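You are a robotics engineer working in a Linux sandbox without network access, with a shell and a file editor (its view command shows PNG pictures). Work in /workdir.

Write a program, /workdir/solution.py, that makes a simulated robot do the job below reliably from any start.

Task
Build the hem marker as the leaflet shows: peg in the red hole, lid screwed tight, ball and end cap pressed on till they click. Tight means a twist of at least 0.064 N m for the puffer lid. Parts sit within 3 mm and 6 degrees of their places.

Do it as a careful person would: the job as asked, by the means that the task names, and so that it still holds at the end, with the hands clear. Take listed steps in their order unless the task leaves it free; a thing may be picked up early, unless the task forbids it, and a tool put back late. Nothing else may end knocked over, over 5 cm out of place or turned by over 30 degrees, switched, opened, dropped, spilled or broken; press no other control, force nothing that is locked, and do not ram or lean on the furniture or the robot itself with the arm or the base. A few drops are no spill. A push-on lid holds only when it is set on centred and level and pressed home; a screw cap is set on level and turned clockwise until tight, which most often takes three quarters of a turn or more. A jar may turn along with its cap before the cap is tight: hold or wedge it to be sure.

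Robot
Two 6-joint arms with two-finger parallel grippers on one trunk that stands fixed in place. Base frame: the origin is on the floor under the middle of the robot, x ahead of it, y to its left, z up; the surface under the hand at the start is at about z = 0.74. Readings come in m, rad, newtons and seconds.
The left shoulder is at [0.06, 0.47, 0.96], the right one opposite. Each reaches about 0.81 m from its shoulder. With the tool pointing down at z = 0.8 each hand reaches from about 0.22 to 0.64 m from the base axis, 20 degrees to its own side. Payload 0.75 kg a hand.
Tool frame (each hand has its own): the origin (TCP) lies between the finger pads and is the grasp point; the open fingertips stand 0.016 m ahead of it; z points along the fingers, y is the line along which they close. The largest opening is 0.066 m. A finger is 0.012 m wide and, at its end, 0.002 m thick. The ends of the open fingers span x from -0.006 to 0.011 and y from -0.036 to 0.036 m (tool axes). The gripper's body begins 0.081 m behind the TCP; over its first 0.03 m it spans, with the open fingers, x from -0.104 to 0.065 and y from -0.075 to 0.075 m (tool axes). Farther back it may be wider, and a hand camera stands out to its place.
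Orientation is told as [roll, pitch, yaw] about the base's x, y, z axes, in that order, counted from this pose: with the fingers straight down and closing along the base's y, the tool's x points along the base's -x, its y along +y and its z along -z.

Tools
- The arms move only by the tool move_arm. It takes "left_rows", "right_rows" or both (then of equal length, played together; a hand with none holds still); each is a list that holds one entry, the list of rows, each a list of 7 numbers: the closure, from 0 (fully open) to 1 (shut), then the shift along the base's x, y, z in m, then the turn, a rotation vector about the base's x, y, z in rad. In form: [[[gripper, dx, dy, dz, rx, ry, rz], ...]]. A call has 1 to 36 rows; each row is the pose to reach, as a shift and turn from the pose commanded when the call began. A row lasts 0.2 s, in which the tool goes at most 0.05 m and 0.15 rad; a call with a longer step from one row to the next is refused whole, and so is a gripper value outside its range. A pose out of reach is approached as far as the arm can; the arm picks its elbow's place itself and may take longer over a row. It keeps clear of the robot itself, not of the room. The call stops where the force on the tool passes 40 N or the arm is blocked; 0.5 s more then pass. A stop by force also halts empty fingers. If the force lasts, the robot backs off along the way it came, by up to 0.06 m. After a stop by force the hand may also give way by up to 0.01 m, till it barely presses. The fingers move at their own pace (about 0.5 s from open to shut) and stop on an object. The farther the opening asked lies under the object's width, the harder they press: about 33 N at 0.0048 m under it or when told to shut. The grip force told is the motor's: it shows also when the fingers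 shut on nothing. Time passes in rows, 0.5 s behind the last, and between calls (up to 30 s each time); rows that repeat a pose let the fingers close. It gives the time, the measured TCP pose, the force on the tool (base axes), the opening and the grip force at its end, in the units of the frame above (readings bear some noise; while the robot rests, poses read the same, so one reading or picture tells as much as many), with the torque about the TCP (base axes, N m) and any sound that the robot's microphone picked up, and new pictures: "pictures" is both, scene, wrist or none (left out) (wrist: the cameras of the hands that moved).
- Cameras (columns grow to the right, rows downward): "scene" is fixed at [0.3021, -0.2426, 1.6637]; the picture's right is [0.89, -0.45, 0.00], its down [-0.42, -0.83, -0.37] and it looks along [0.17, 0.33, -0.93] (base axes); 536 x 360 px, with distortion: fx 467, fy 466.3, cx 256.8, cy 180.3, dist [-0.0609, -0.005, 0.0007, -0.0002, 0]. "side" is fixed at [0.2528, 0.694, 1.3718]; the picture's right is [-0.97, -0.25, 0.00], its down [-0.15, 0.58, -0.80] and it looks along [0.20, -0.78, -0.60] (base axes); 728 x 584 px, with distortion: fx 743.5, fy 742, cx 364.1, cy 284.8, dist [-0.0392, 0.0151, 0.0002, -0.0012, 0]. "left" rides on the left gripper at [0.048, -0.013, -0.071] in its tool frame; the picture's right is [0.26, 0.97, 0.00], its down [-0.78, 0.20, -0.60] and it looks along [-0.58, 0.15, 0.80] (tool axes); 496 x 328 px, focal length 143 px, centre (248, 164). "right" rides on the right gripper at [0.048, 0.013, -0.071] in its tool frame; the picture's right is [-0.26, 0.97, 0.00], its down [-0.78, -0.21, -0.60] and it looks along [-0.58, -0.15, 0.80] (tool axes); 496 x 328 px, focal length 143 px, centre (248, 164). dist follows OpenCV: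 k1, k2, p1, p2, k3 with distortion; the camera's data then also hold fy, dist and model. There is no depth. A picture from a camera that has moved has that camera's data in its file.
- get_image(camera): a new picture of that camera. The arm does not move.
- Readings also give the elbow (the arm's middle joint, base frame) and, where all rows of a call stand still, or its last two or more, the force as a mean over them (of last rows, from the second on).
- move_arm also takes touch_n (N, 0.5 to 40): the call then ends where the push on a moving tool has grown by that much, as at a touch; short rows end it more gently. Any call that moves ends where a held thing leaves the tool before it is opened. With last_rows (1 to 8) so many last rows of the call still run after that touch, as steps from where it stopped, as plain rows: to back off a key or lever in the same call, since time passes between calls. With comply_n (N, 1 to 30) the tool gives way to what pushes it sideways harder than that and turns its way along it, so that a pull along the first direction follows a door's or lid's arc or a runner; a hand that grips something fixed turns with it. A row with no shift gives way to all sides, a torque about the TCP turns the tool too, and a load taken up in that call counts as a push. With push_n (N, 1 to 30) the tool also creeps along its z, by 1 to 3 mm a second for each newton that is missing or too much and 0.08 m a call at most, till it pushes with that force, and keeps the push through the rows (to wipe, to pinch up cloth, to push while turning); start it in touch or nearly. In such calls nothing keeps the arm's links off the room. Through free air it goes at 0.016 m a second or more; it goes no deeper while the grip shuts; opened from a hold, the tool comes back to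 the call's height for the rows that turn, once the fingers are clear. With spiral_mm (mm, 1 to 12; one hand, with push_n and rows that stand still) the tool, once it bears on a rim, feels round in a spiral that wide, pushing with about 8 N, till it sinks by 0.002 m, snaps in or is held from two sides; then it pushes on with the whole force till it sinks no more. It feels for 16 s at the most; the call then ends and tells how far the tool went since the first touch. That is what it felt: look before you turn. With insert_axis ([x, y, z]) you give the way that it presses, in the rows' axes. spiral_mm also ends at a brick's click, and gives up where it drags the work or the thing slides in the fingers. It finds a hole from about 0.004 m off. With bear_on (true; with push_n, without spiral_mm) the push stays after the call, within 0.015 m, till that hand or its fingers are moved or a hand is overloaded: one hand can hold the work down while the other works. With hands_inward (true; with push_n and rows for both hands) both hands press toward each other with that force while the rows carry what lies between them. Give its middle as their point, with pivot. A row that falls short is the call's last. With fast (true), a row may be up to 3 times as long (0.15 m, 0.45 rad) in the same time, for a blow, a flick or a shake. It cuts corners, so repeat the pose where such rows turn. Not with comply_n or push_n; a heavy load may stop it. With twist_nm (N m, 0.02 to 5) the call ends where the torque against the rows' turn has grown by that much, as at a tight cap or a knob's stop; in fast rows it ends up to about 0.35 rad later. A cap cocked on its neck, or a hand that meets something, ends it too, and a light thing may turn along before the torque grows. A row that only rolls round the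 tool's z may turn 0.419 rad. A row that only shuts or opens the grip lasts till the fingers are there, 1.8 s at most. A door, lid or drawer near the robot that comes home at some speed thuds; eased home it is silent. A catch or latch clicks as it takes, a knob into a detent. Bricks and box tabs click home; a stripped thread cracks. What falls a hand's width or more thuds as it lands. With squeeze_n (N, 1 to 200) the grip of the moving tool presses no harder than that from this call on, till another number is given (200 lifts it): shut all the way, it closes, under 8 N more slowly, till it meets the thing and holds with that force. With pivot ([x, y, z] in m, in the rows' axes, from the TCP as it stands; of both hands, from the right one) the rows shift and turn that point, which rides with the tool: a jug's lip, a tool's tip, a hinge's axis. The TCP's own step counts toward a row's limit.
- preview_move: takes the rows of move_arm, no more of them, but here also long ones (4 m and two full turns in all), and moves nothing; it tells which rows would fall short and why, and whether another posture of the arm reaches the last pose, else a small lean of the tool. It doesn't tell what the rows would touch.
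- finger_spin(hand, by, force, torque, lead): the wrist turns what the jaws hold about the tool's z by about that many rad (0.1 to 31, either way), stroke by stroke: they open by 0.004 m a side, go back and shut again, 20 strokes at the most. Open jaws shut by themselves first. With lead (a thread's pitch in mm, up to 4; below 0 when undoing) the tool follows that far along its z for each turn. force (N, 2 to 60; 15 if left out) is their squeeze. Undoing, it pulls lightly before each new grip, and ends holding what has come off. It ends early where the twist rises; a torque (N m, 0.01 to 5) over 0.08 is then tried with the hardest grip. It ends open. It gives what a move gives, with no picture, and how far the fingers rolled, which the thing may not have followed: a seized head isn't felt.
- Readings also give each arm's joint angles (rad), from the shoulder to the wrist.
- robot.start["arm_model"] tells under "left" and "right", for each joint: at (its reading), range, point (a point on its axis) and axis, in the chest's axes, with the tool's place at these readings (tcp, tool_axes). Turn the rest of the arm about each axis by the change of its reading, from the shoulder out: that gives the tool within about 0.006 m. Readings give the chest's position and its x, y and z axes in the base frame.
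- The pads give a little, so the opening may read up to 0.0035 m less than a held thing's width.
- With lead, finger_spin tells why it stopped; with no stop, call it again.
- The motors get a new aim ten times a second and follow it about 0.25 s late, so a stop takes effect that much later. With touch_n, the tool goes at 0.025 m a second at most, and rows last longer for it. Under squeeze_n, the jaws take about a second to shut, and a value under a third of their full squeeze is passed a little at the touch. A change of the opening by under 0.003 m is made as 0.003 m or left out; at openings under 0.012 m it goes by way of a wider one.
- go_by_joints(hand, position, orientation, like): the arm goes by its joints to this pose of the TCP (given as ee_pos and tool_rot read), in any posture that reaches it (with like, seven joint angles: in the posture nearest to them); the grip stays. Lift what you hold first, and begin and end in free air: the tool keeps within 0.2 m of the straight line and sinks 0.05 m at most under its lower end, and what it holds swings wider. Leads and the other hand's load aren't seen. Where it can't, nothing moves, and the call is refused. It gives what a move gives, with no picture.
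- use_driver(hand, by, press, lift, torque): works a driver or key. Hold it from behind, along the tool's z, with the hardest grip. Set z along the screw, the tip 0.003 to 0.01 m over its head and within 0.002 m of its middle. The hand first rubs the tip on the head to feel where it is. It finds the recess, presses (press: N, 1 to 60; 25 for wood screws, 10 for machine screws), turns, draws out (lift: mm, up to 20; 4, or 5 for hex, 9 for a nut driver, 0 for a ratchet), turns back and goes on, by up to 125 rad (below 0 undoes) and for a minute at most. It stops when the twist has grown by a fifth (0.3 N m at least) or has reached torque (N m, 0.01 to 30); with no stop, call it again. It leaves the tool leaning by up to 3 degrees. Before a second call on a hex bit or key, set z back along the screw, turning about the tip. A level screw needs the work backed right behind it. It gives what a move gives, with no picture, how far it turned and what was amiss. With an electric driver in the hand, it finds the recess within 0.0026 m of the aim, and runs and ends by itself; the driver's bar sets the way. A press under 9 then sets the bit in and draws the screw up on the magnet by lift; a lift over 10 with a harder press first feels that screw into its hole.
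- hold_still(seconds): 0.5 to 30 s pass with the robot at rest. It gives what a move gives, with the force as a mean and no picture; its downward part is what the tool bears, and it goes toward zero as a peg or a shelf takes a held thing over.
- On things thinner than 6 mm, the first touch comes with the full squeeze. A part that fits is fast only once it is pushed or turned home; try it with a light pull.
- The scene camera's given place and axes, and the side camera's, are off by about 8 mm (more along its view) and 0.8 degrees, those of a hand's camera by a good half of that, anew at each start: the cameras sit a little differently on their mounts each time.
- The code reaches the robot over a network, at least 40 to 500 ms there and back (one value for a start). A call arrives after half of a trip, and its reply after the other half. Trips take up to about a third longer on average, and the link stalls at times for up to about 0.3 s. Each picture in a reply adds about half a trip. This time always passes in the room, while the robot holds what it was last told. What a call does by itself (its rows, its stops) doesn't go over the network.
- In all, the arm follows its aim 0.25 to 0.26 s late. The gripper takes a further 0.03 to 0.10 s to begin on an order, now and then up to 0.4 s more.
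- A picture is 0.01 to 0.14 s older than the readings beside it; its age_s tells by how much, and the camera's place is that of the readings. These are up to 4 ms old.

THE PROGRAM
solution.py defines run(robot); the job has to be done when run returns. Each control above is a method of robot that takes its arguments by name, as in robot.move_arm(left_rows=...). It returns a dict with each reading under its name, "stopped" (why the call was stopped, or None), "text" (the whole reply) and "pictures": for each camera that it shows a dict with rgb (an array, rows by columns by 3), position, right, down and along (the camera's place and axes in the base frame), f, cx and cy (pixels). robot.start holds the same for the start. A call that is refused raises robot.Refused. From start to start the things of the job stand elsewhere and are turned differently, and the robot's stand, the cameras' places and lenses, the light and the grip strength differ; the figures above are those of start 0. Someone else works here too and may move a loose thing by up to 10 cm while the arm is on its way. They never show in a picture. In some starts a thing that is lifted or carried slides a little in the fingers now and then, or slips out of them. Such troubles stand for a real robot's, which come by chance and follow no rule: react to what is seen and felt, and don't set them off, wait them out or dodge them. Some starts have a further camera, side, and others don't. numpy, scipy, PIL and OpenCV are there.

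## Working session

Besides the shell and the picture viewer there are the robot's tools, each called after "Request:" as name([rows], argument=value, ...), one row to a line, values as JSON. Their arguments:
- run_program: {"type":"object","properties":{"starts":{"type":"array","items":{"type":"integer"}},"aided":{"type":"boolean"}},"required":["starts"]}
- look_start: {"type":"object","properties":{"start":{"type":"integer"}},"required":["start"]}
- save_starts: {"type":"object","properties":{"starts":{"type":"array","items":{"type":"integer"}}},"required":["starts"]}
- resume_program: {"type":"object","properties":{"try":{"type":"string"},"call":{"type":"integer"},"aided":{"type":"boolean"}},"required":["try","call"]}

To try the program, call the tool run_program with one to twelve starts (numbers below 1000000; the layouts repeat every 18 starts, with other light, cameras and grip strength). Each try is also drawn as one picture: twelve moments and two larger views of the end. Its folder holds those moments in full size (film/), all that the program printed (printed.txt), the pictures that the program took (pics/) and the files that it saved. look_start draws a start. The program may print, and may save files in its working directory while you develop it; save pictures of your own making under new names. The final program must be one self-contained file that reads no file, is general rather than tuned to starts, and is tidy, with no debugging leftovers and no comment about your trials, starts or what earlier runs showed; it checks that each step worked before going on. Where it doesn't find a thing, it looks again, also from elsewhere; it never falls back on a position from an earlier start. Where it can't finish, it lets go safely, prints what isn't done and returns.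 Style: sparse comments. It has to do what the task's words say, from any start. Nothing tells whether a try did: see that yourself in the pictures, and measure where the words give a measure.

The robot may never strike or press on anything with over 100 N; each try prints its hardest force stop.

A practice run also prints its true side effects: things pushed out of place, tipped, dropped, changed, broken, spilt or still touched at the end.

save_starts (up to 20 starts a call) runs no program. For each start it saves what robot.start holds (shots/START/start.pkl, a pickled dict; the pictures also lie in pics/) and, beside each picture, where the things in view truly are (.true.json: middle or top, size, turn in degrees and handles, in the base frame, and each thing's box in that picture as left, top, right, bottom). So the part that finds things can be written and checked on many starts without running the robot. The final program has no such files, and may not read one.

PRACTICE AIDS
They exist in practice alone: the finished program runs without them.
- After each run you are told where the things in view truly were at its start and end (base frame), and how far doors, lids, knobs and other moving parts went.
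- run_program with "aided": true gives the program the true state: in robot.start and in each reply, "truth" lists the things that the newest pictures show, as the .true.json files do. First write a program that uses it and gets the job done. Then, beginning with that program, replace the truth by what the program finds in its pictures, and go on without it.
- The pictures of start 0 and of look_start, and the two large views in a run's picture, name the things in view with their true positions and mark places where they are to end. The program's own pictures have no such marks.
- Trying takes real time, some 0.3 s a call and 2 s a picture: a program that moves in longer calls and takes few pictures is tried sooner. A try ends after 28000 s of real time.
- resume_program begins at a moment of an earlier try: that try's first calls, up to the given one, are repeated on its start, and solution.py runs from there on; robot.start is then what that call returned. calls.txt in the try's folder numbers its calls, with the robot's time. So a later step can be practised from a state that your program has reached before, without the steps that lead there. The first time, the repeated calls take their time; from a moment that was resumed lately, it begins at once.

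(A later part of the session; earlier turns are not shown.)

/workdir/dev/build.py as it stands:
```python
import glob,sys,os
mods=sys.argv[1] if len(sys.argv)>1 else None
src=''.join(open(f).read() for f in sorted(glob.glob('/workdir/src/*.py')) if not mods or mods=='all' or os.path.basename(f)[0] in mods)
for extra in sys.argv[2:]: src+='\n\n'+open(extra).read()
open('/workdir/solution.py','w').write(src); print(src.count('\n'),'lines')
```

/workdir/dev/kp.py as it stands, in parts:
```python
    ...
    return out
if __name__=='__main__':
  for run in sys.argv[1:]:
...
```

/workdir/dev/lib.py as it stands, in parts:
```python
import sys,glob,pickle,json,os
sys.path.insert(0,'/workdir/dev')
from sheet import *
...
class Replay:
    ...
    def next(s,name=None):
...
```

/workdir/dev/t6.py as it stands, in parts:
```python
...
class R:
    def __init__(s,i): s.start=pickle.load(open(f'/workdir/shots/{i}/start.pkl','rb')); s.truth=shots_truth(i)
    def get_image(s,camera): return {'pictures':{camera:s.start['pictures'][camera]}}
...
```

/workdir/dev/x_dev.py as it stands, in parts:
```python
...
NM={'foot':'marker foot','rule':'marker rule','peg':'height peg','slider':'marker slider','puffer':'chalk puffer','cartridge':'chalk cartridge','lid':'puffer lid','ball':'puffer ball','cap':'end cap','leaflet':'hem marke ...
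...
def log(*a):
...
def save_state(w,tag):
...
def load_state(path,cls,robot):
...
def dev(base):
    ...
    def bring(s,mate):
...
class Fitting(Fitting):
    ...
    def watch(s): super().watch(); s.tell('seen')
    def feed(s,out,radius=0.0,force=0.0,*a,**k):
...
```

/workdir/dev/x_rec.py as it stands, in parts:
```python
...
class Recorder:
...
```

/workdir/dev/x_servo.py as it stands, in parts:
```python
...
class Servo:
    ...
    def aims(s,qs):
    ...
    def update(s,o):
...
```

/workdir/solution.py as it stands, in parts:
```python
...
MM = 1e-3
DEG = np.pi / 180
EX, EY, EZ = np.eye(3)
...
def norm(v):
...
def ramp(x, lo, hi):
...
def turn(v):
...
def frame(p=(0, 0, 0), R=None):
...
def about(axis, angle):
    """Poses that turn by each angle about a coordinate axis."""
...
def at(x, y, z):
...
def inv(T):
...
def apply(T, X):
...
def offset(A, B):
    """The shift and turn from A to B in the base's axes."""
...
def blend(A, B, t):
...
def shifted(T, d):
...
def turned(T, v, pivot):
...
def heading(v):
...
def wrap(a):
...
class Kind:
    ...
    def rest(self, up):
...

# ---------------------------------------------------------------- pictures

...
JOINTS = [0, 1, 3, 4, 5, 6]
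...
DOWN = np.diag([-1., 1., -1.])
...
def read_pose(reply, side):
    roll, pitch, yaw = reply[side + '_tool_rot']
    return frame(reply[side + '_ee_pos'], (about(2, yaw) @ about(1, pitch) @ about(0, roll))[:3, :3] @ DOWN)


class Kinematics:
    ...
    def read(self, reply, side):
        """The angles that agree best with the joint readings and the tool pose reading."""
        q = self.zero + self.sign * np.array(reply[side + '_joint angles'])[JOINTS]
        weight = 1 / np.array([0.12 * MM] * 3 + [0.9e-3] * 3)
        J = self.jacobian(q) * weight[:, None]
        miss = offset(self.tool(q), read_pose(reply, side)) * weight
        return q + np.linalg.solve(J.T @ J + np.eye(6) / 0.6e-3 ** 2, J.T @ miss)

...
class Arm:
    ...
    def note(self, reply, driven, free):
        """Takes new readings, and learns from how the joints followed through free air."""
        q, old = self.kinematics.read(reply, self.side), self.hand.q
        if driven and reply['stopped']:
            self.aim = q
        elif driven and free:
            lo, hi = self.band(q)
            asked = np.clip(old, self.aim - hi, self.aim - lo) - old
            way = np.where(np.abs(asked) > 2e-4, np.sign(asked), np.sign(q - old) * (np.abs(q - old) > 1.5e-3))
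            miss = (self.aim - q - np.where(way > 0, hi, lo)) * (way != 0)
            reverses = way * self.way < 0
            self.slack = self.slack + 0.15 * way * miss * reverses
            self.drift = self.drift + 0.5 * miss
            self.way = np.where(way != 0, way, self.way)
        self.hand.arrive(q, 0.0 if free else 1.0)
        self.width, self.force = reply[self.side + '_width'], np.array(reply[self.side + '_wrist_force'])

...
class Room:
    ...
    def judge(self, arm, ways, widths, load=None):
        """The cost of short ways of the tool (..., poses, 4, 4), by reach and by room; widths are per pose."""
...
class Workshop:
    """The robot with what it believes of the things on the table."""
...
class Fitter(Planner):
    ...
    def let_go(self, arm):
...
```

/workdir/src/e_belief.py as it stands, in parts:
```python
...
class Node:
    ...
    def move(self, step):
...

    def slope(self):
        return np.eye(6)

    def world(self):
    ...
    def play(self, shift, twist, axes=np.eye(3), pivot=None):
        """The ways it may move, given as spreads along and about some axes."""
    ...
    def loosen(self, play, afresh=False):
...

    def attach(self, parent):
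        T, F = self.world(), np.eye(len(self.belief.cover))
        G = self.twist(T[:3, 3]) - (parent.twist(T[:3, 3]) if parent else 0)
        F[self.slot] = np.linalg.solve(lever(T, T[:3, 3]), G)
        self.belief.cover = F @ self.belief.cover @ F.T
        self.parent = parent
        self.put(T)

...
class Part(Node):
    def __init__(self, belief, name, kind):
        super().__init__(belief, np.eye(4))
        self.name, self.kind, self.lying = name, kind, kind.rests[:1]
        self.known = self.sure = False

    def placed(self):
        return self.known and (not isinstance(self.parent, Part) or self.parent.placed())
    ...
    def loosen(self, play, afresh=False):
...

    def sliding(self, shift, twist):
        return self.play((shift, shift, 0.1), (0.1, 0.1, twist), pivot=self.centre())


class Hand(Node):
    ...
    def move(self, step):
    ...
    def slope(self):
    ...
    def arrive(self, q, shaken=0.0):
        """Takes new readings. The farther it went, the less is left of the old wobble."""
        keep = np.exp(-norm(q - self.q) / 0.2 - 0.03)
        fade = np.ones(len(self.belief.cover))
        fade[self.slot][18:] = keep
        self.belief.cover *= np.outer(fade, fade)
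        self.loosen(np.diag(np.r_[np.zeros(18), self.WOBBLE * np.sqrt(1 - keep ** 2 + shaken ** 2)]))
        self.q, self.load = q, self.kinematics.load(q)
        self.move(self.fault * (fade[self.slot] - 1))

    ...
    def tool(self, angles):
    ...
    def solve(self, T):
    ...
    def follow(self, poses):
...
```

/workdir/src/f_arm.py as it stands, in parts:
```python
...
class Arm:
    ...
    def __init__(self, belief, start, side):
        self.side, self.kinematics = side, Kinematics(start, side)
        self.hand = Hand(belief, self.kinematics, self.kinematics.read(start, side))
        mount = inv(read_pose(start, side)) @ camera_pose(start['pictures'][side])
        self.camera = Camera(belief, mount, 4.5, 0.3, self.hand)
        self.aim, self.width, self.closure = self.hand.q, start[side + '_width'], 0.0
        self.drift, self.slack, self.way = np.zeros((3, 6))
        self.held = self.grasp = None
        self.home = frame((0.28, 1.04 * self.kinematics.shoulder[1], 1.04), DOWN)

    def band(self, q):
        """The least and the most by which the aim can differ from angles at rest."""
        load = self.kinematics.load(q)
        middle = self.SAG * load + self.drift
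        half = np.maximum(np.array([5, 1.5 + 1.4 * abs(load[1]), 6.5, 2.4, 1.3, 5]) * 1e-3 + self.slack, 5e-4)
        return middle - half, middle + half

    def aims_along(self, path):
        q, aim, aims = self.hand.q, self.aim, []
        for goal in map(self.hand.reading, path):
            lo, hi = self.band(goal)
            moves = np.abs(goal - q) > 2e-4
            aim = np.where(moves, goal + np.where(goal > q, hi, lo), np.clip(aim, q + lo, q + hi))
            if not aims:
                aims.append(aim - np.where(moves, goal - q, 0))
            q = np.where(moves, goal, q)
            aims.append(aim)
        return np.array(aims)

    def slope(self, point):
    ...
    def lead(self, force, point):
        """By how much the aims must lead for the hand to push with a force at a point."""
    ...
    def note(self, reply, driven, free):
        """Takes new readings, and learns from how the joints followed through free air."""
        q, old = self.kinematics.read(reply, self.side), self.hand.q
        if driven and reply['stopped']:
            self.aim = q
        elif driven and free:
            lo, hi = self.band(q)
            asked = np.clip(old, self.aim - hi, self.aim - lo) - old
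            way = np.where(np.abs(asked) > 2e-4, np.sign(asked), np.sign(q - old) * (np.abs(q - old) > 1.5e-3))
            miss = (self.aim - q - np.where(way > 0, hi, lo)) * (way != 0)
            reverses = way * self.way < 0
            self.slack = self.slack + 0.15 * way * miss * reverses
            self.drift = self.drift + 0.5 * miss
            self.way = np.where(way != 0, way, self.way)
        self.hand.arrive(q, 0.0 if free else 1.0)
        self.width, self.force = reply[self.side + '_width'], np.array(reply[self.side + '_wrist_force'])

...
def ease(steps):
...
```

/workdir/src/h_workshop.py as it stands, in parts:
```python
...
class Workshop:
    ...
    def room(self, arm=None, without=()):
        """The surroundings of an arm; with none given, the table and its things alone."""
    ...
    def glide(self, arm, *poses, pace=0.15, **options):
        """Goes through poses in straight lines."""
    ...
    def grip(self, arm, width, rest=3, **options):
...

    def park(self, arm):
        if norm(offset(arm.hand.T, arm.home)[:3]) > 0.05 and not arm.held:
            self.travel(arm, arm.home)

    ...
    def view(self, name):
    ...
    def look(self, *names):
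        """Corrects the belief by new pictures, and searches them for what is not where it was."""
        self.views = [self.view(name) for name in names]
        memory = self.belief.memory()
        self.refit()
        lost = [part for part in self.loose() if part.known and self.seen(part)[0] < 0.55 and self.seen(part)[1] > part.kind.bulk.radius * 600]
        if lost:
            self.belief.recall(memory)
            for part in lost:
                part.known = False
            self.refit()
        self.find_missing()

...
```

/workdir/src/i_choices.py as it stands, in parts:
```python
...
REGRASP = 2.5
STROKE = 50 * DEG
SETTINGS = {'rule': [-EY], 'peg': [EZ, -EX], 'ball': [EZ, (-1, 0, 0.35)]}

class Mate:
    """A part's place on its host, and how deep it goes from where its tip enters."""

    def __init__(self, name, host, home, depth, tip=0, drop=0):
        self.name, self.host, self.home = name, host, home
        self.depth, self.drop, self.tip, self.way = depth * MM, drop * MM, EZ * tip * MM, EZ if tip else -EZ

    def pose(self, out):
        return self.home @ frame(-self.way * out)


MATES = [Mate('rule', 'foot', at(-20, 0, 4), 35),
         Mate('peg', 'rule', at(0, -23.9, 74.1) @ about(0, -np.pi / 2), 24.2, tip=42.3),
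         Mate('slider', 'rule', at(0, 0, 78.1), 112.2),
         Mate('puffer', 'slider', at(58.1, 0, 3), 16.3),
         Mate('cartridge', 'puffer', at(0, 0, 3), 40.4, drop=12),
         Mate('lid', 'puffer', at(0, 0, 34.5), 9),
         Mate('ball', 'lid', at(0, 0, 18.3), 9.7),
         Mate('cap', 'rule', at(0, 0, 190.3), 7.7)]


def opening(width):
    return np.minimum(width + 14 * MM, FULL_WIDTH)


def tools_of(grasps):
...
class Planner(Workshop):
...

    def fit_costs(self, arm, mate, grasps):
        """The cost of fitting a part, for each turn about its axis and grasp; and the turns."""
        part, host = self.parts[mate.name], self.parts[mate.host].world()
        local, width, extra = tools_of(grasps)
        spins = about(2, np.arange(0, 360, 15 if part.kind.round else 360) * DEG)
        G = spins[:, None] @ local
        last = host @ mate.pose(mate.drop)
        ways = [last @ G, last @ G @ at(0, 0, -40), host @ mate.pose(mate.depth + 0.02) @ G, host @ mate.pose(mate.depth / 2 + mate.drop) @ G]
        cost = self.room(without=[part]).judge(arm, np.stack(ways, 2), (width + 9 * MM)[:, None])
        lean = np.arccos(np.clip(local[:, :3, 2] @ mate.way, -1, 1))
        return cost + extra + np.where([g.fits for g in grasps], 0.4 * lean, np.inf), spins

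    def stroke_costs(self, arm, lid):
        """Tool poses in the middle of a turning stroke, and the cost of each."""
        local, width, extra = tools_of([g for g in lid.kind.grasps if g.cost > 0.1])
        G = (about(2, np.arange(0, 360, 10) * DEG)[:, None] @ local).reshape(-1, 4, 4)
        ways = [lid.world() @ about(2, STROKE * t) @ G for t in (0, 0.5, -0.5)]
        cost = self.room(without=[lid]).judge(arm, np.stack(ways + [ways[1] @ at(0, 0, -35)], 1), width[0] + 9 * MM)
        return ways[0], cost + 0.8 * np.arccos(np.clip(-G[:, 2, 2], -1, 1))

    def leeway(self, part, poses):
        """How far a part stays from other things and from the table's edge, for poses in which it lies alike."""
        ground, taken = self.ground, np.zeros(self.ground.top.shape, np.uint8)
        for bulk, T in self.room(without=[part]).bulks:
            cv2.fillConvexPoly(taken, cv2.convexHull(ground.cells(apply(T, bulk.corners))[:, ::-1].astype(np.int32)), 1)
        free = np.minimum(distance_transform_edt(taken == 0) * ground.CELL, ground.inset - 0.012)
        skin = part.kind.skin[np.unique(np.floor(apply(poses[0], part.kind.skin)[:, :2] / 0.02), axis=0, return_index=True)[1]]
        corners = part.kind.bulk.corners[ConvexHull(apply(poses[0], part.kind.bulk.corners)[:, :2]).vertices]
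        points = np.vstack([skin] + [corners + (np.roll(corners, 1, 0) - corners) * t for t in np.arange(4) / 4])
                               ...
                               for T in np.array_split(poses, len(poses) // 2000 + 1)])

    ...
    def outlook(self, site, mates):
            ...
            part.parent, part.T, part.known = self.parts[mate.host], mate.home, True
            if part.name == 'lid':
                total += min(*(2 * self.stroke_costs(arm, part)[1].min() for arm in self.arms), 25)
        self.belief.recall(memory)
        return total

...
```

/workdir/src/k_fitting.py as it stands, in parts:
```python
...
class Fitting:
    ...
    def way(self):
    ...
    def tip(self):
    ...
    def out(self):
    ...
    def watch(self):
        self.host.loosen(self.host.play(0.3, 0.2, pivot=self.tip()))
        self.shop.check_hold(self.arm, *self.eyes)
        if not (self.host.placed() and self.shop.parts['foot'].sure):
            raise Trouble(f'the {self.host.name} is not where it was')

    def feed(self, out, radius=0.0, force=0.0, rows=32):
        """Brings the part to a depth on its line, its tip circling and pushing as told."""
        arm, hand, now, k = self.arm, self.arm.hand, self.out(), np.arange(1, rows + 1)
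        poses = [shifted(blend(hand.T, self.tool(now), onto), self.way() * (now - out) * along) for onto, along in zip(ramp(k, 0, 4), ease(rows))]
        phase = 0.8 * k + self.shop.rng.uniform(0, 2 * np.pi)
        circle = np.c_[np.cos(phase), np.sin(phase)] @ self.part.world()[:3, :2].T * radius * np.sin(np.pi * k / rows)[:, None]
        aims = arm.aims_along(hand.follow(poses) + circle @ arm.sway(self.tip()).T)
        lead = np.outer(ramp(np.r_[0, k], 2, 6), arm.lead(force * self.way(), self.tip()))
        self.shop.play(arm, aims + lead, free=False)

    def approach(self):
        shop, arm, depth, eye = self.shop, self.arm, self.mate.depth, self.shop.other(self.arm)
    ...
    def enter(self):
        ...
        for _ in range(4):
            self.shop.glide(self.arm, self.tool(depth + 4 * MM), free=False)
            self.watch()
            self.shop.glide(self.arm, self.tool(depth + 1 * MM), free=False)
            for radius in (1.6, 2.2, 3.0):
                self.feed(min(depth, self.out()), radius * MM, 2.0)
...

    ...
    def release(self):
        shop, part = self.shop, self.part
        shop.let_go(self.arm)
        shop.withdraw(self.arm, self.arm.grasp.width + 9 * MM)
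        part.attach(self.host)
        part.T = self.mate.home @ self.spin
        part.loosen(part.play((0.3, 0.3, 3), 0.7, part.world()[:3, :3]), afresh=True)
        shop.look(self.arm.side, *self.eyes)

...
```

```bash
cd /workdir; python3 - <<'E'
p='src/f_arm.py'; s=open(p).read()
s=s.replace("        self.drift, self.slack, self.way = np.zeros((3, 6))\n","        self.extra, self.run = np.zeros((2, 6)), np.zeros(6)\n")
a=s.index("    def band(self"); b=s.index("    def slope(self")
s=s[:a]+'''    def band(self, q):
        """The least and the most by which the aim can differ from angles at rest."""
        load = self.kinematics.load(q)
        half = np.array([4.5, 1.5 + 1.5 * abs(load[1]), 7, 2.4, 1.3, 5]) * 1e-3
        return np.sort(self.SAG * load + np.array([-half, half]) + self.extra, axis=0)

    def aims_along(self, path):
        q, aim, aims, self.run = self.hand.q, self.aim, [], np.zeros(6)
        for goal in map(self.hand.reading, path):
            lo, hi = self.band(goal)
            step = (goal - q) * (np.abs(goal - q) > 4e-4)
            aim = np.where(step != 0, goal + np.where(step > 0, hi, lo), np.clip(aim, q + lo, q + hi))
            if not aims:
                aims.append(aim - step)
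            q, self.run = q + step, self.run * (self.run * step >= 0) + step
            aims.append(aim)
        return np.array(aims)

'''+s[b:]
a=s.index("        q, old = self.kinematics.read"); b=s.index("        self.hand.arrive(q, 0.0 if free")
s=s[:a]+'''        q = self.kinematics.read(reply, self.side)
        if driven and reply['stopped']:
            self.aim = q
        elif driven and free:
            self.extra += 0.2 * np.clip(self.aim - q - self.band(q), -0.008, 0.008) * [self.run < -0.006, self.run > 0.006]
'''+s[b:]
open(p,'w').write(s)

p='src/e_belief.py'; s=open(p).read()
s=s.replace('''    def attach(self, parent):''','''    def fade(self, keep):
        scale = np.ones(len(self.belief.cover))
        scale[self.slot] = keep
        self.belief.cover *= np.outer(scale, scale)

    def attach(self, parent):''')
s=s.replace('''        fade = np.ones(len(self.belief.cover))
        fade[self.slot][18:] = keep
        self.belief.cover *= np.outer(fade, fade)
''','''        fade = np.r_[np.ones(18), [keep] * 6]
        self.fade(fade)
''').replace("self.move(self.fault * (fade[self.slot] - 1))","self.move(self.fault * (fade - 1))")
s=s.replace('''    def sliding(self, shift, twist):''','''    def rattle(self, keep):
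        """Lets a fitted part move within its play."""
        T, shift, twist, height = self.seat
        self.fade(keep)
        self.T = blend(T, self.T, keep)
        self.loosen(self.play(shift, twist, self.world()[:3, :3], apply(self.world(), EZ * height * MM)) * np.sqrt(1 - keep ** 2))

    def sliding(self, shift, twist):''')
s=s.replace("        self.known = self.sure = False\n","        self.known = self.sure = False\n        self.seat = None\n")
open(p,'w').write(s)

p='src/i_choices.py'; s=open(p).read()
a=s.index("class Mate:"); b=s.index("def opening(")
s=s[:a]+'''class Mate:
    """A part's place on its host, how deep it goes from where its tip enters, and its play there."""

    def __init__(self, name, host, home, depth, play, tip=0, drop=0):
        self.name, self.host, self.home, self.play = name, host, home, play
        self.depth, self.drop, self.tip, self.way = depth * MM, drop * MM, EZ * tip * MM, EZ if tip else -EZ

    def pose(self, out):
        return self.home @ frame(-self.way * out)


MATES = [Mate('rule', 'foot', at(-20, 0, 5.2), 33.8, ((0.2, 0.2, 0.4), (0.7, 0.7, 0.8), 17)),
         Mate('peg', 'rule', at(0, -23.9, 74.1) @ about(0, -np.pi / 2), 24.2, ((0.3, 0.3, 1.2), 2, 24), tip=42.3),
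         Mate('slider', 'rule', at(0, 0, 78.1), 112.2, ((0.2, 0.2, 0.7), (0.8, 1.3, 1), 20)),
         Mate('puffer', 'slider', at(58.1, 0, 3.2), 16.1, ((0.3, 0.3, 0.4), (0.7, 0.7, 1.3), 3)),
         Mate('cartridge', 'puffer', at(0, 0, 8), 35.4, ((0.5, 0.5, 0.6), 1.2, 20), drop=7),
         Mate('lid', 'puffer', at(0, 0, 34.5), 9, ((0.2, 0.2, 1), 0.7, 5)),
         Mate('ball', 'lid', at(0, 0, 18.3), 9.7, ((0.2, 0.2, 1), 1, 5)),
         Mate('cap', 'rule', at(0, 0, 190.3), 7.7, ((0.2, 0.2, 1), 1, 5))]


'''+s[b:]
a=s.index("    def fit_costs("); b=s.index("    def leeway(")
s=s[:a]+'''    def fit_costs(self, arm, mate, grasps):
        """The cost of fitting a part, for each turn about its axis and grasp; and the turns."""
        part, host = self.parts[mate.name], self.parts[mate.host].world()
        local, width, extra = tools_of(grasps)
        spins = about(2, -np.arange(0, 2 * np.pi - 0.01, NOTCH if part.kind.round else 7))
        G = spins[:, None] @ local
        last = host @ mate.pose(mate.drop)
        ways = [last @ G, last @ G @ at(0, 0, -40), host @ mate.pose(mate.depth + 0.02) @ G, host @ mate.pose(mate.depth / 2 + mate.drop) @ G]
        cost = self.room(without=[part]).judge(arm, np.stack(ways, 2), (width + 9 * MM)[:, None])
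        lean = np.arccos(np.clip(local[:, :3, 2] @ mate.way, -1, 1))
        cost = cost + extra + np.where([g.fits for g in grasps], 0.4 * lean, np.inf)
        if part.name == 'lid':
            return self.strokes(arm, cost, arm.hand.solve(last @ G)[0]).min(0) + 0.6 * lean, spins
        return cost, spins

    @staticmethod
    def strokes(arm, cost, angles):
        """The cost of clockwise strokes, by the notches they span and the turn they start from."""
        cost = np.where(np.abs(np.roll(angles, -1, 0) - angles).max(-1) < 0.8, cost, np.inf)
        worst = np.maximum.accumulate([np.roll(cost, -k, 0) for k in range(10)])
        return worst + np.array([np.inf] * 3 + [6 / k - 0.6 for k in range(3, 10)])[:, None, None]

'''+s[b:]
s=s.replace("STROKE = 50 * DEG","NOTCH = 15 * DEG")
s=s.replace("""            if part.name == 'lid':
                total += min(*(2 * self.stroke_costs(arm, part)[1].min() for arm in self.arms), 25)
""","")
open(p,'w').write(s)

p='src/h_workshop.py'; s=open(p).read()
s=s.replace("    def park(self, arm):",'''    def relax(self, arm):
        self.play(arm, [arm.hand.q + arm.band(arm.hand.q).mean(0)], free=False)

    def park(self, arm):''')
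s=s.replace("""        self.views = [self.view(name) for name in names]
        memory""","""        for part in self.parts.values():
            if part.seat:
                part.rattle(0.7)
        self.views = [self.view(name) for name in names]
        memory""")
open(p,'w').write(s)

p='src/k_fitting.py'; s=open(p).read()
s=s.replace("        self.host.loosen(self.host.play(0.3, 0.2, pivot=self.tip()))\n","        foot = self.shop.parts['foot']\n        foot.loosen(foot.sliding(0.3, 0.2))\n")
s=s.replace("self.host.placed() and self.shop.parts['foot'].sure","self.host.placed() and foot.sure")
s=s.replace("def feed(self, out, radius=0.0, force=0.0, rows=32):","def feed(self, out, radius=0.0, force=0.0, rows=32, twist=0.0, **options):")
s=s.replace("""        poses = [shifted(blend(hand.T, self.tool(now), onto), self.way() * (now - out) * along) for onto, along in zip(ramp(k, 0, 4), ease(rows))]
""","""        poses = [shifted(turned(blend(hand.T, self.tool(now), onto), self.way() * twist * along, self.tip()), self.way() * (now - out) * along)
                 for onto, along in zip(ramp(k, 0, 4), ease(rows))]
""")
s=s.replace("""        lead = np.outer(ramp(np.r_[0, k], 2, 6), arm.lead(force * self.way(), self.tip()))
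        self.shop.play(arm, aims + lead, free=False)
""","""        lead = np.outer(ramp(np.r_[0, k], 2, 6), arm.lead(force * self.way(), self.tip()))
        self.spin = self.spin @ about(2, -twist)
        return self.shop.play(arm, aims + lead, free=False, **options)
""")
s=s.replace("self.tool(depth + 4 * MM), free=False)","self.tool(depth + 5 * MM))")
s=s.replace("            self.shop.glide(self.arm, self.tool(depth + 1 * MM), free=False)\n","")
s=s.replace("""        shop.let_go(self.arm)
""","""        shop.relax(self.arm)
        shop.let_go(self.arm)
""")
s=s.replace("""        part.T = self.mate.home @ self.spin
        part.loosen(part.play((0.3, 0.3, 3), 0.7, part.world()[:3, :3]), afresh=True)
""","""        part.seat = self.mate.home @ self.spin, *self.mate.play
        part.rattle(0)
""")
open(p,'w').write(s)
E
cat > dev/x_exp.py <<'E'
RESUME='/workdir/runs/017_start13/state_285.pkl'
def tr(s,*names):
    T=s.shop.robot.truth; return ' | '.join('%s %s y%d t%s'%(n,(np.array(T[NM[n]]['centre'])*1e3).astype(int),T[NM[n]]['yaw'],T[NM[n]].get('tilt')) for n in names)
class Fitting(Fitting):
    def carry_out(s):
        shop,arm=s.shop,s.arm; s.approach(); depth=s.mate.depth
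        shop.glide(arm,s.tool(depth+10*MM)); s.watch(); shop.glide(arm,s.tool(depth+4*MM)); s.watch()
        s.feed(depth,1.6*MM,2.0); s.watch(); log(tr(s,'lid','puffer'))
        s.stroke=60*DEG; shop.job=s.arm,s.mate,s.spin,s.eyes; save_state(shop,'on')
        s.strokes()
    def strokes(s):
        shop,arm=s.shop,s.arm
        for k in range(14):
            r=s.feed(s.out(),0,2.0,14,60*DEG); log('torque',np.array(r[arm.side+'_wrist_torque'])*1e3,tr(s,'lid','puffer','foot'))
            if k%3==0: s.watch()
            shop.relax(arm); hold=s.part.T; s.part.attach(s.host); shop.grip(arm,arm.grasp.width+9*MM); log('open',tr(s,'lid'))
            T=s.host.world()@s.mate.pose(s.out())@s.spin@inv(hold)
            shop.follow(arm,arm.hand.follow([turned(T,-s.way()*60*DEG*t,s.tip()) for t in ease(12)]))
            s.spin=s.spin@about(2,60*DEG); s.part.T=s.part.T@about(2,60*DEG)
            r=shop.grip(arm,0,squeeze_n=10); s.part.attach(arm.hand); log('shut %.1f %.1f'%(arm.width*1e3,r[arm.side+'_grasp_force']),np.array(r[arm.side+'_wrist_torque'])*1e3,tr(s,'lid'))
def fix(w):
    for a in w.arms:
        if not hasattr(a,'extra'): a.extra,a.run=np.zeros((2,6)),np.zeros(6)
    for p in w.parts.values():
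        if not hasattr(p,'seat'):
            m=next((m for m in MATES if m.name==p.name and p.parent is w.parts[m.host]),None)
            p.seat=m and (m.home@about(2,heading((inv(m.home)@p.T)[:,0])*p.kind.round),*m.play)
            if m: p.rattle(0.3)
def run(robot):
    r=Recorder(robot); w=load_state(RESUME,dev(Fitter),r); r.n=int(RESUME.split('_')[-1][:-4]); fix(w)
    try: w.bring(MATES[5])
    except Exception:
        log(traceback.format_exc()); print(traceback.format_exc().splitlines()[-1])
E
sed -i "s/super().feed(out,radius,force,\*a,\*\*k); s.tell(\(.*\))$/r=super().feed(out,radius,force,*a,**k); s.tell(\1); return r/" dev/x_dev.py; grep -n "super().feed" dev/x_dev.py
python3 dev/build.py all dev/x_rec.py dev/x_dev.py dev/x_exp.py; python3 -m pyflakes solution.py 2>&1 | head
```

```text
60:        r=super().feed(out,radius,force,*a,**k); s.tell('feed(%.1f r%.1f f%.1f) F%s'%(out*1e3,radius*1e3,force,s.arm.force.round())); return r
2015 lines
python3.13: No module named pyflakes
```

```bash
cd /workdir; cat > dev/fake.py <<'E'
"""smoke test: python3 dev/fake.py  (runs solution.py's run() against an ideal arm without pictures; resumes need RESUME state)"""
import sys,os,pickle,types,numpy as np
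sys.path.insert(0,'/workdir/dev'); os.makedirs('/tmp/fake',exist_ok=True); os.chdir('/tmp/fake')
M=types.ModuleType('<run_path>'); sys.modules['<run_path>']=M; exec(compile(open('/workdir/solution.py').read(),'solution.py','exec'),M.__dict__); globals().update({k:v for k,v in M.__dict__.items() if not k.startswith('__')})
from scipy.spatial.transform import Rotation
class Fake:
    class Refused(Exception): pass
    def __init__(s,i=13): s.start=pickle.load(open(f'/workdir/shots/{i}/start.pkl','rb')); s.w=None; s.clock=0; s.rng=np.random.default_rng(i); s.width={}; s.calls=0
    def bind(s,w):
        s.w=w; s.q={a.side:a.hand.q.copy() for a in w.arms}; s.cmd={a.side:a.kinematics.tool(a.aim) for a in w.arms}; s.aim={a.side:a.aim for a in w.arms}; s.width={a.side:a.width for a in w.arms}
    def reply(s,text=''):
        o={'clock':s.clock,'stopped':None,'text':text,'pictures':{}}; s.calls+=1
        for a in s.w.arms:
            K,d=a.kinematics,a.side; T=K.tool(s.q[d]); j=np.zeros(7); j[JOINTS]=(s.q[d]-K.zero)*K.sign
            o.update({d+'_ee_pos':T[:3,3],d+'_tool_rot':Rotation.from_matrix(T[:3,:3]@DOWN).as_euler('xyz'),d+'_joint angles':j,d+'_width':s.width[d],d+'_wrist_force':[0,0,0],d+'_wrist_torque':[0,0,0],d+'_grasp_force':0})
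        return o
    def move_arm(s,left_rows=None,right_rows=None,**kw):
        text=''
        for a,rows in zip(s.w.arms,(left_rows,right_rows)):
            if rows:
                d=a.side; T0=last=s.cmd[d]; assert 1<=len(rows[0])<=36
                for r in np.array(rows[0]):
                    T=frame(T0[:3,3]+r[1:4],turn(r[4:])@T0[:3,:3]); o=offset(last,T); assert norm(o[:3])<=0.05 and norm(o[3:])<=0.15,o; last=T
                    s.aim[d]=s.aim[d]+wrap(a.kinematics.solve(T)[0]-s.aim[d]); lo,hi=a.band(s.q[d]); s.q[d]=np.clip(s.q[d],s.aim[d]-hi,s.aim[d]-lo); s.clock+=0.2
                s.cmd[d]=T; s.width[d]=0.066*(1-r[0]) if r[0]<1 else s.expect-0.001
        return s.reply('click')
    def hold_still(s,seconds): return s.reply()
    def get_image(s,camera): return {'pictures':{camera:s.start['pictures'][camera]}}
def blind(fake):
    def look(s,*names): s.views=[]; s.outlines=[]; s.robot.n+=len(names)
    M.Workshop.look=look; M.Workshop.seen=lambda s,p:(0.9,100); M.hunt=lambda *a,**k:0.5
    grip=M.Workshop.grip
    def g(s,arm,width,*a,**k):
        if width==0: fake.expect=arm.grasp.width
        return grip(s,arm,width,*a,**k)
    M.Workshop.grip=g
    take=M.Fitter.take
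    def t(s,arm,part,T,grasp): arm.grasp=grasp; return take(s,arm,part,T,grasp)
    M.Fitter.take=t
if __name__=='__main__':
    f=Fake(); blind(f); ls=M.load_state
    def load(path,cls,r):
        w=ls(path,cls,r); f.bind(w); f.expect=next((a.width+0.001 for a in w.arms if a.held),0)
        r.truth={v:{'centre':[0,0,0],'yaw':0} for v in M.NM.values()}; return w
    M.load_state=load; M.run(f); print(open('dev.txt').read()[-int(sys.argv[1] if len(sys.argv)>1 else 1500):])
E
python3 dev/fake.py 2500
```

```text
0 tNone
362 REPLY None ['click']
363 REPLY None ['click']
shut 29.0 0.0 [0. 0. 0.] lid [0 0 0] y0 tNone
364 REPLY None ['click']
364    lid feed(-43.9 r0.0 f2.0) F[0 0 0] side [1.8 2. ] past 58.3 out -49.3 slant [-0.6  0.5  0. ]
torque [0. 0. 0.] lid [0 0 0] y0 tNone | puffer [0 0 0] y0 tNone | foot [0 0 0] y0 tNone
366 look r l lea 0.90/100 foo 0.90/100 res 0.90/100 rul 0.90/100 peg 0.90/100 sli 0.90/100 puf 0.90/100 car 0.90/100 lid 0.90/100 bal 0.90/100 cap 0.90/100
366    lid seen side [1.8 2. ] past 58.3 out -49.3 slant [-0.6  0.5  0. ]
367 REPLY None ['click']
368 REPLY None ['click']
open lid [0 0 0] y0 tNone
369 REPLY None ['click']
370 REPLY None ['click']
shut 29.0 0.0 [0. 0. 0.] lid [0 0 0] y0 tNone
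371 REPLY None ['click']
371    lid feed(-49.3 r0.0 f2.0) F[0 0 0] side [1.2 0.2] past 63.6 out -54.6 slant [-0.6  0.5  0. ]
torque [0. 0. 0.] lid [0 0 0] y0 tNone | puffer [0 0 0] y0 tNone | foot [0 0 0] y0 tNone
372 REPLY None ['click']
373 REPLY None ['click']
open lid [0 0 0] y0 tNone
374 REPLY None ['click']
375 REPLY None ['click']
shut 29.0 0.0 [0. 0. 0.] lid [0 0 0] y0 tNone
376 REPLY None ['click']
376    lid feed(-54.6 r0.0 f2.0) F[0 0 0] side [ 2.6 -1.2] past 68.9 out -59.9 slant [-0.6  0.5  0. ]
torque [0. 0. 0.] lid [0 0 0] y0 tNone | puffer [0 0 0] y0 tNone | foot [0 0 0] y0 tNone
377 REPLY None ['click']
378 REPLY None ['click']
open lid [0 0 0] y0 tNone
379 REPLY None ['click']
380 REPLY None ['click']
shut 29.0 0.0 [0. 0. 0.] lid [0 0 0] y0 tNone
381 REPLY None ['click']
381    lid feed(-59.9 r0.0 f2.0) F[0 0 0] side [ 4.6 -0.8] past 74.1 out -65.1 slant [-0.6  0.5  0. ]
torque [0. 0. 0.] lid [0 0 0] y0 tNone | puffer [0 0 0] y0 tNone | foot [0 0 0] y0 tNone
383 look r l lea 0.90/100 foo 0.90/100 res 0.90/100 rul 0.90/100 peg 0.90/100 sli 0.90/100 puf 0.90/100 car 0.90/100 lid 0.90/100 bal 0.90/100 cap 0.90/100
383    lid seen side [ 4.6 -0.8] past 74.1 out -65.1 slant [-0.6  0.5  0. ]
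384 REPLY None ['click']
385 REPLY None ['click']
open lid [0 0 0] y0 tNone
386 REPLY None ['click']
387 REPLY None ['click']
shut 29.0 0.0 [0. 0. 0.] lid [0 0 0] y0 tNone
388 REPLY None ['click']
388    lid feed(-65.1 r0.0 f2.0) F[0 0 0] side [5.3 1.1] past 79.4 out -70.4 slant [-0.6  0.5  0. ]
torque [0. 0. 0.] lid [0 0 0] y0 tNone | puffer [0 0 0] y0 tNone | foot [0 0 0] y0 tNone
389 REPLY None ['click']
390 REPLY None ['click']
open lid [0 0 0] y0 tNone
391 REPLY None ['click']
392 REPLY None ['click']
shut 29.0 0.0 [0. 0. 0.] lid [0 0 0] y0 tNone
```

Request:
resume_program(try="017_start13", call=285, aided=true)

```text
start 13: the program ran to its end; ended at 867 s after 107 calls; force stops 0; side effects: marker rule is still touched; picture: runs/018_start13/film.png
truly, at the start (base frame, m): marker foot middle [0.466, -0.092, 0.76], turned -85.0 degrees; marker rule middle [0.335, -0.069, 0.76], turned 173.0 degrees; height peg middle [0.355, 0.159, 0.761], turned -46.0 degrees; marker slider middle [0.462, 0.184, 0.761], turned 11.0 degrees; chalk puffer middle [0.371, -0.216, 0.762], turned -51.0 degrees; chalk cartridge middle [0.511, -0.244, 0.762], turned 162.0 degrees; puffer lid middle [0.454, -0.213, 0.754], turned -93.0 degrees; puffer ball middle [0.376, -0.305, 0.759], turned 130.0 degrees; end cap middle [0.393, 0.017, 0.748], turned 40.0 degrees; rule rest middle [0.336, -0.065, 0.747], turned -97.0 degrees; hem marker leaflet middle [0.648, 0.052, 0.873], turned -90.0 degrees; largest tulle tier middle [0.48, -0.46, 0.796], turned 90.0 degrees; neck ruff middle [0.295, -0.445, 0.745], turned 90.0 degrees; model bodice middle [0.284, -0.545, 0.78], turned -90.0 degrees
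truly, at the end (base frame, m): marker foot middle [0.481, -0.102, 0.76], turned -99.0 degrees; marker rule middle [0.484, -0.082, 0.845], turned -99.0 degrees; height peg middle [0.477, -0.081, 0.819], turned -98.0 degrees; marker slider middle [0.479, -0.113, 0.842], turned -99.0 degrees; chalk puffer middle [0.473, -0.15, 0.845], turned -99.0 degrees; chalk cartridge middle [0.476, -0.141, 0.853], turned 88.0 degrees; puffer lid middle [0.475, -0.14, 0.874], turned -113.0 degrees; puffer ball middle [0.376, -0.305, 0.759], turned 130.0 degrees; end cap middle [0.393, 0.017, 0.748], turned 40.0 degrees; rule rest middle [0.336, -0.065, 0.747], turned -97.0 degrees; hem marker leaflet middle [0.648, 0.052, 0.873], turned -90.0 degrees; largest tulle tier middle [0.48, -0.46, 0.796], turned 90.0 degrees; neck ruff middle [0.295, -0.445, 0.745], turned 90.0 degrees
```

```bash
cd /workdir; grep -v ' look ' runs/018_start13/dev.txt | cut -c1-190 | head -130
```

```text
STATE 285 lid
289 PICK lid right z [ 0.2  0.1 -1. ] at [ 459.5 -209.5  740.1] t 632 cpu 3
297 held [ 1.9  0.   0.8 -0.1 -0.5 -0.2] width 29.0
299    lid seen side [ 0.8 -1.5] past -19.6 out 28.6 slant [-0.4  0.4  0. ]
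303    lid seen side [-1.1 -0. ] past -18.4 out 27.4 slant [-1.2  0.4  0. ]
306    lid seen side [1.7 0.9] past -9.9 out 18.9 slant [-0.1  0.   0. ]
309    lid seen side [-0.3 -0.5] past -3.7 out 12.7 slant [-0.3 -0.7 -0. ]
310    lid feed(9.0 r1.6 f2.0) F[-0.  1. -0.] side [2.  1.3] past 0.9 out 8.1 slant [ 0.  -0.1 -0. ]
312    lid seen side [2.8 0.6] past 0.9 out 8.1 slant [ 0.  -1.3 -0. ]
lid [ 472 -136  882] y-19 t3 | puffer [ 471 -142  846] y-85 t2
STATE 312 on
313    lid feed(8.1 r0.0 f2.0) F[3. 1. 0.] side [3.  2.9] past 1.1 out 7.9 slant [-0.2 -0.1  0. ]
torque [40. 30. 80.] lid [ 474 -136  882] y-78 t3 | puffer [ 471 -142  846] y-86 t2 | foot [466 -92 760] y-85 t0
315    lid seen side [2.7 2.3] past 0.6 out 8.4 slant [-0.3 -1.5 -0.1]
open lid [ 476 -139  879] y-81 t25
shut 29.1 9.4 [-20.  60. -20.] lid [ 473 -139  879] y-80 t23
320    lid feed(8.5 r0.0 f2.0) F[5. 3. 1.] side [0.5 2.1] past 1.8 out 7.2 slant [-0.4  0.2  0. ]
torque [ 80.  10. 100.] lid [ 471 -133  878] y-134 t3 | puffer [ 470 -143  845] y-87 t3 | foot [466 -92 760] y-85 t0
open lid [ 470 -133  879] y-133 t2
shut 29.4 9.3 [-20. -90. -40.] lid [ 470 -132  879] y-133 t2
325    lid feed(7.3 r0.0 f2.0) F[4. 2. 2.] side [2.6 1.5] past 2.2 out 6.8 slant [-0.3 -0.2  0. ]
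torque [-30.  30. 100.] lid [ 473 -132  878] y167 t2 | puffer [ 472 -142  846] y-86 t2 | foot [466 -92 760] y-85 t0
open lid [ 471 -132  879] y167 t2
shut 29.1 9.5 [-50.  70. -40.] lid [ 468 -133  879] y166 t2
330    lid feed(7.1 r0.0 f2.0) F[6. 2. 3.] side [2.8 3.4] past 1.6 out 7.4 slant [-0.1 -0.2 -0. ]
torque [-40. 120.  90.] lid [ 475 -129  879] y107 t3 | puffer [ 474 -140  847] y-84 t3 | foot [466 -92 760] y-85 t0
332    lid seen side [-0.8 -0.2] past 5.3 out 3.7 slant [-1.1 -0.2  0.1]
open lid [ 471 -133  878] y105 t2
shut 28.5 8.6 [-90.  80.  10.] lid [ 476 -131  879] y106 t5
337    lid feed(4.0 r0.0 f2.0) F[5. 4. 2.] side [ 0.2 -1.9] past 6.5 out 2.5 slant [-0.4  0.1  0. ]
torque [40. 30. 80.] lid [ 473 -132  878] y48 t4 | puffer [ 472 -142  846] y-86 t4 | foot [466 -92 760] y-85 t0
open lid [ 471 -132  878] y49 t2
shut 28.6 8.7 [-20.  80.  60.] lid [ 475 -131  879] y50 t4
342    lid feed(2.6 r0.0 f2.0) F[4. 4. 1.] side [ 0.2 -2.1] past 7.7 out 1.3 slant [-0.2 -0.1  0. ]
torque [110.   0.  50.] lid [ 474 -133  877] y-10 t4 | puffer [ 473 -142  846] y-85 t4 | foot [466 -92 760] y-85 t0
open lid [ 471 -133  878] y-10 t2
shut 29.0 9.7 [-40.  30. -40.] lid [ 476 -131  879] y-8 t5
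347    lid feed(1.3 r0.0 f2.0) F[4. 3. 1.] side [ 0.1 -2.6] past 9.2 out -0.2 slant [-0.2  0.3  0. ]
torque [20. 30. 80.] lid [ 475 -133  877] y-67 t5 | puffer [ 473 -143  846] y-85 t5 | foot [466 -92 760] y-85 t0
349    lid seen side [-0.2 -0. ] past 6.0 out 3.0 slant [-1.4 -0.   0.1]
open lid [ 471 -132  877] y-68 t2
shut 28.2 9.5 [-90.  80.   0.] lid [ 475 -131  878] y-67 t4
354    lid feed(3.2 r0.0 f2.0) F[4. 2. 2.] side [-1.3 -1. ] past 6.8 out 2.2 slant [-0.1  0.   0. ]
torque [-20.  80. 100.] lid [ 475 -132  877] y-128 t5 | puffer [ 473 -142  846] y-85 t5 | foot [466 -92 760] y-85 t0
open lid [ 471 -132  877] y-129 t2
shut 29.0 7.6 [-60.  30. -30.] lid [ 475 -130  878] y-127 t3
359    lid feed(2.5 r0.0 f2.0) F[5. 4. 2.] side [-1.9 -2.8] past 7.8 out 1.2 slant [ 0.  -0.3 -0. ]
torque [40. 20. 40.] lid [ 473 -134  876] y173 t4 | puffer [ 473 -143  845] y-85 t4 | foot [466 -92 760] y-85 t0
open lid [ 471 -133  877] y173 t2
shut 28.8 8.9 [-50.  30. -70.] lid [ 478 -130  878] y176 t5
364    lid feed(1.2 r0.0 f2.0) F[6. 5. 1.] side [-3.6 -5.7] past 9.6 out -0.6 slant [ 0.  -0.1 -0. ]
torque [50. 20. 50.] lid [ 473 -135  877] y120 t6 | puffer [ 471 -143  846] y-86 t6 | foot [466 -92 760] y-85 t0
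366    lid seen side [-0.4 -0.4] past 6.7 out 2.3 slant [-1.1  0.7  0.1]
open lid [ 470 -132  876] y121 t2
shut 29.0 9.2 [-80.  60.  60.] lid [ 472 -132  876] y121 t2
371    lid feed(2.3 r0.0 f2.0) F[3. 2. 1.] side [-1.4 -2.6] past 7.8 out 1.2 slant [-0.1 -0.   0. ]
torque [ 70. -40.  60.] lid [ 471 -133  875] y60 t3 | puffer [ 471 -143  845] y-87 t3 | foot [466 -92 760] y-85 t0
open lid [ 471 -132  876] y60 t2
shut 29.0 9.0 [-60. 120.  40.] lid [ 474 -131  876] y62 t2
376    lid feed(1.5 r0.0 f2.0) F[5. 7. 1.] side [-2.9 -5.6] past 9.0 out 0.0 slant [ 0.3  0.  -0. ]
torque [ 60. -10.  30.] lid [ 472 -135  874] y9 t5 | puffer [ 470 -144  844] y-87 t5 | foot [466 -92 760] y-85 t0
open lid [ 470 -132  874] y10 t2
shut 30.2 9.0 [  0.  20. -20.] lid [ 478 -130  876] y11 t5
381    lid feed(0.2 r0.0 f2.0) F[5. 8. 1.] side [ -6.5 -11.3] past 9.2 out -0.2 slant [ 0.2 -0.2 -0. ]
torque [40.  0. 30.] lid [ 468 -137  874] y-54 t7 | puffer [ 468 -144  844] y-87 t7 | foot [466 -92 760] y-85 t0
383    lid seen side [ -5.7 -12.5] past 5.5 out 3.5 slant [-2.6  0.6  0.2]
open lid [ 469 -132  874] y-53 t2
shut 25.3 8.6 [-200.  250.  -10.] lid [ 478 -127  876] y-57 t5
388    lid feed(3.4 r0.0 f2.0) F[8. 9. 2.] side [ -4.4 -14.4] past 1.2 out 7.8 slant [ 1.  -0.6 -0.1]
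torque [-40.  80.  80.] lid [ 469 -152  877] y-114 t11 | puffer [ 470 -156  847] y-100 t11 | foot [ 481 -102  761] y-99 t1
open lid [ 476 -141  874] y-113 t2
shut 0.0 25.2 [-30.  60.  20.] lid [ 475 -140  874] y-113 t1
```

```bash
cd /workdir
python3 - <<'E'
s=open('/workdir/dev/x_exp.py').read()
a=s.index("        shop.glide(arm,s.tool(depth+10*MM))"); b=s.index("def fix(w)")
s=s[:a]+'''        shop.glide(arm,s.tool(depth+10*MM)); s.watch()
        for trial in range(12):
            R,F=[(1.6,0.8),(3,1.5),(4.5,1.5),(3,0.6)][trial%4]
            shop.glide(arm,s.tool(depth+4*MM)); s.watch(); log('TRIAL',R,F,tr(s,'lid','cartridge'))
            s.feed(depth-0.5*MM,R*MM,F); log(tr(s,'lid','cartridge'))
            s.watch()
'''+s[b:]
open('/workdir/dev/x_exp.py','w').write(s)
E
python3 dev/build.py all dev/x_rec.py dev/x_dev.py dev/x_exp.py; python3 dev/fake.py 300
```

```text
2007 lines
ant [-0.2  0.2  0. ]
lid [0 0 0] y0 tNone | cartridge [0 0 0] y0 tNone
378 look r l lea 0.90/100 foo 0.90/100 res 0.90/100 rul 0.90/100 peg 0.90/100 sli 0.90/100 puf 0.90/100 car 0.90/100 lid 0.90/100 bal 0.90/100 cap 0.90/100
378    lid seen side [ 0.5 -0.6] past 2.2 out 6.8 slant [-0.2  0.2  0. ]
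```

Request:
resume_program(try="017_start13", call=285, aided=true)

```text
start 13: the program ran to its end; ended at 805 s after 93 calls; force stops 0; side effects: marker lid is still touched; picture: runs/019_start13/film.png
truly, at the start (base frame, m): marker foot middle [0.466, -0.092, 0.76], turned -85.0 degrees; marker rule middle [0.335, -0.069, 0.76], turned 173.0 degrees; height peg middle [0.355, 0.159, 0.761], turned -46.0 degrees; marker slider middle [0.462, 0.184, 0.761], turned 11.0 degrees; chalk puffer middle [0.371, -0.216, 0.762], turned -51.0 degrees; chalk cartridge middle [0.511, -0.244, 0.762], turned 162.0 degrees; puffer lid middle [0.454, -0.213, 0.754], turned -93.0 degrees; puffer ball middle [0.376, -0.305, 0.759], turned 130.0 degrees; end cap middle [0.393, 0.017, 0.748], turned 40.0 degrees; rule rest middle [0.336, -0.065, 0.747], turned -97.0 degrees; hem marker leaflet middle [0.648, 0.052, 0.873], turned -90.0 degrees; largest tulle tier middle [0.48, -0.46, 0.796], turned 90.0 degrees; neck ruff middle [0.295, -0.445, 0.745], turned 90.0 degrees; model bodice middle [0.284, -0.545, 0.78], turned -90.0 degrees
truly, at the end (base frame, m): marker foot middle [0.466, -0.093, 0.76], turned -86.0 degrees; marker rule middle [0.464, -0.073, 0.845], turned -87.0 degrees; height peg middle [0.456, -0.073, 0.82], turned -87.0 degrees; marker slider middle [0.465, -0.104, 0.843], turned -89.0 degrees; chalk puffer middle [0.466, -0.141, 0.852], turned -89.0 degrees; chalk cartridge middle [0.467, -0.131, 0.859], turned 105.0 degrees; puffer lid middle [0.467, -0.129, 0.884], turned -20.0 degrees; puffer ball middle [0.376, -0.305, 0.759], turned 130.0 degrees; end cap middle [0.393, 0.017, 0.748], turned 40.0 degrees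; rule rest middle [0.336, -0.065, 0.747], turned -97.0 degrees; hem marker leaflet middle [0.648, 0.052, 0.873], turned -90.0 degrees; largest tulle tier middle [0.48, -0.46, 0.796], turned 90.0 degrees; neck ruff middle [0.295, -0.445, 0.745], turned 90.0 degrees
```

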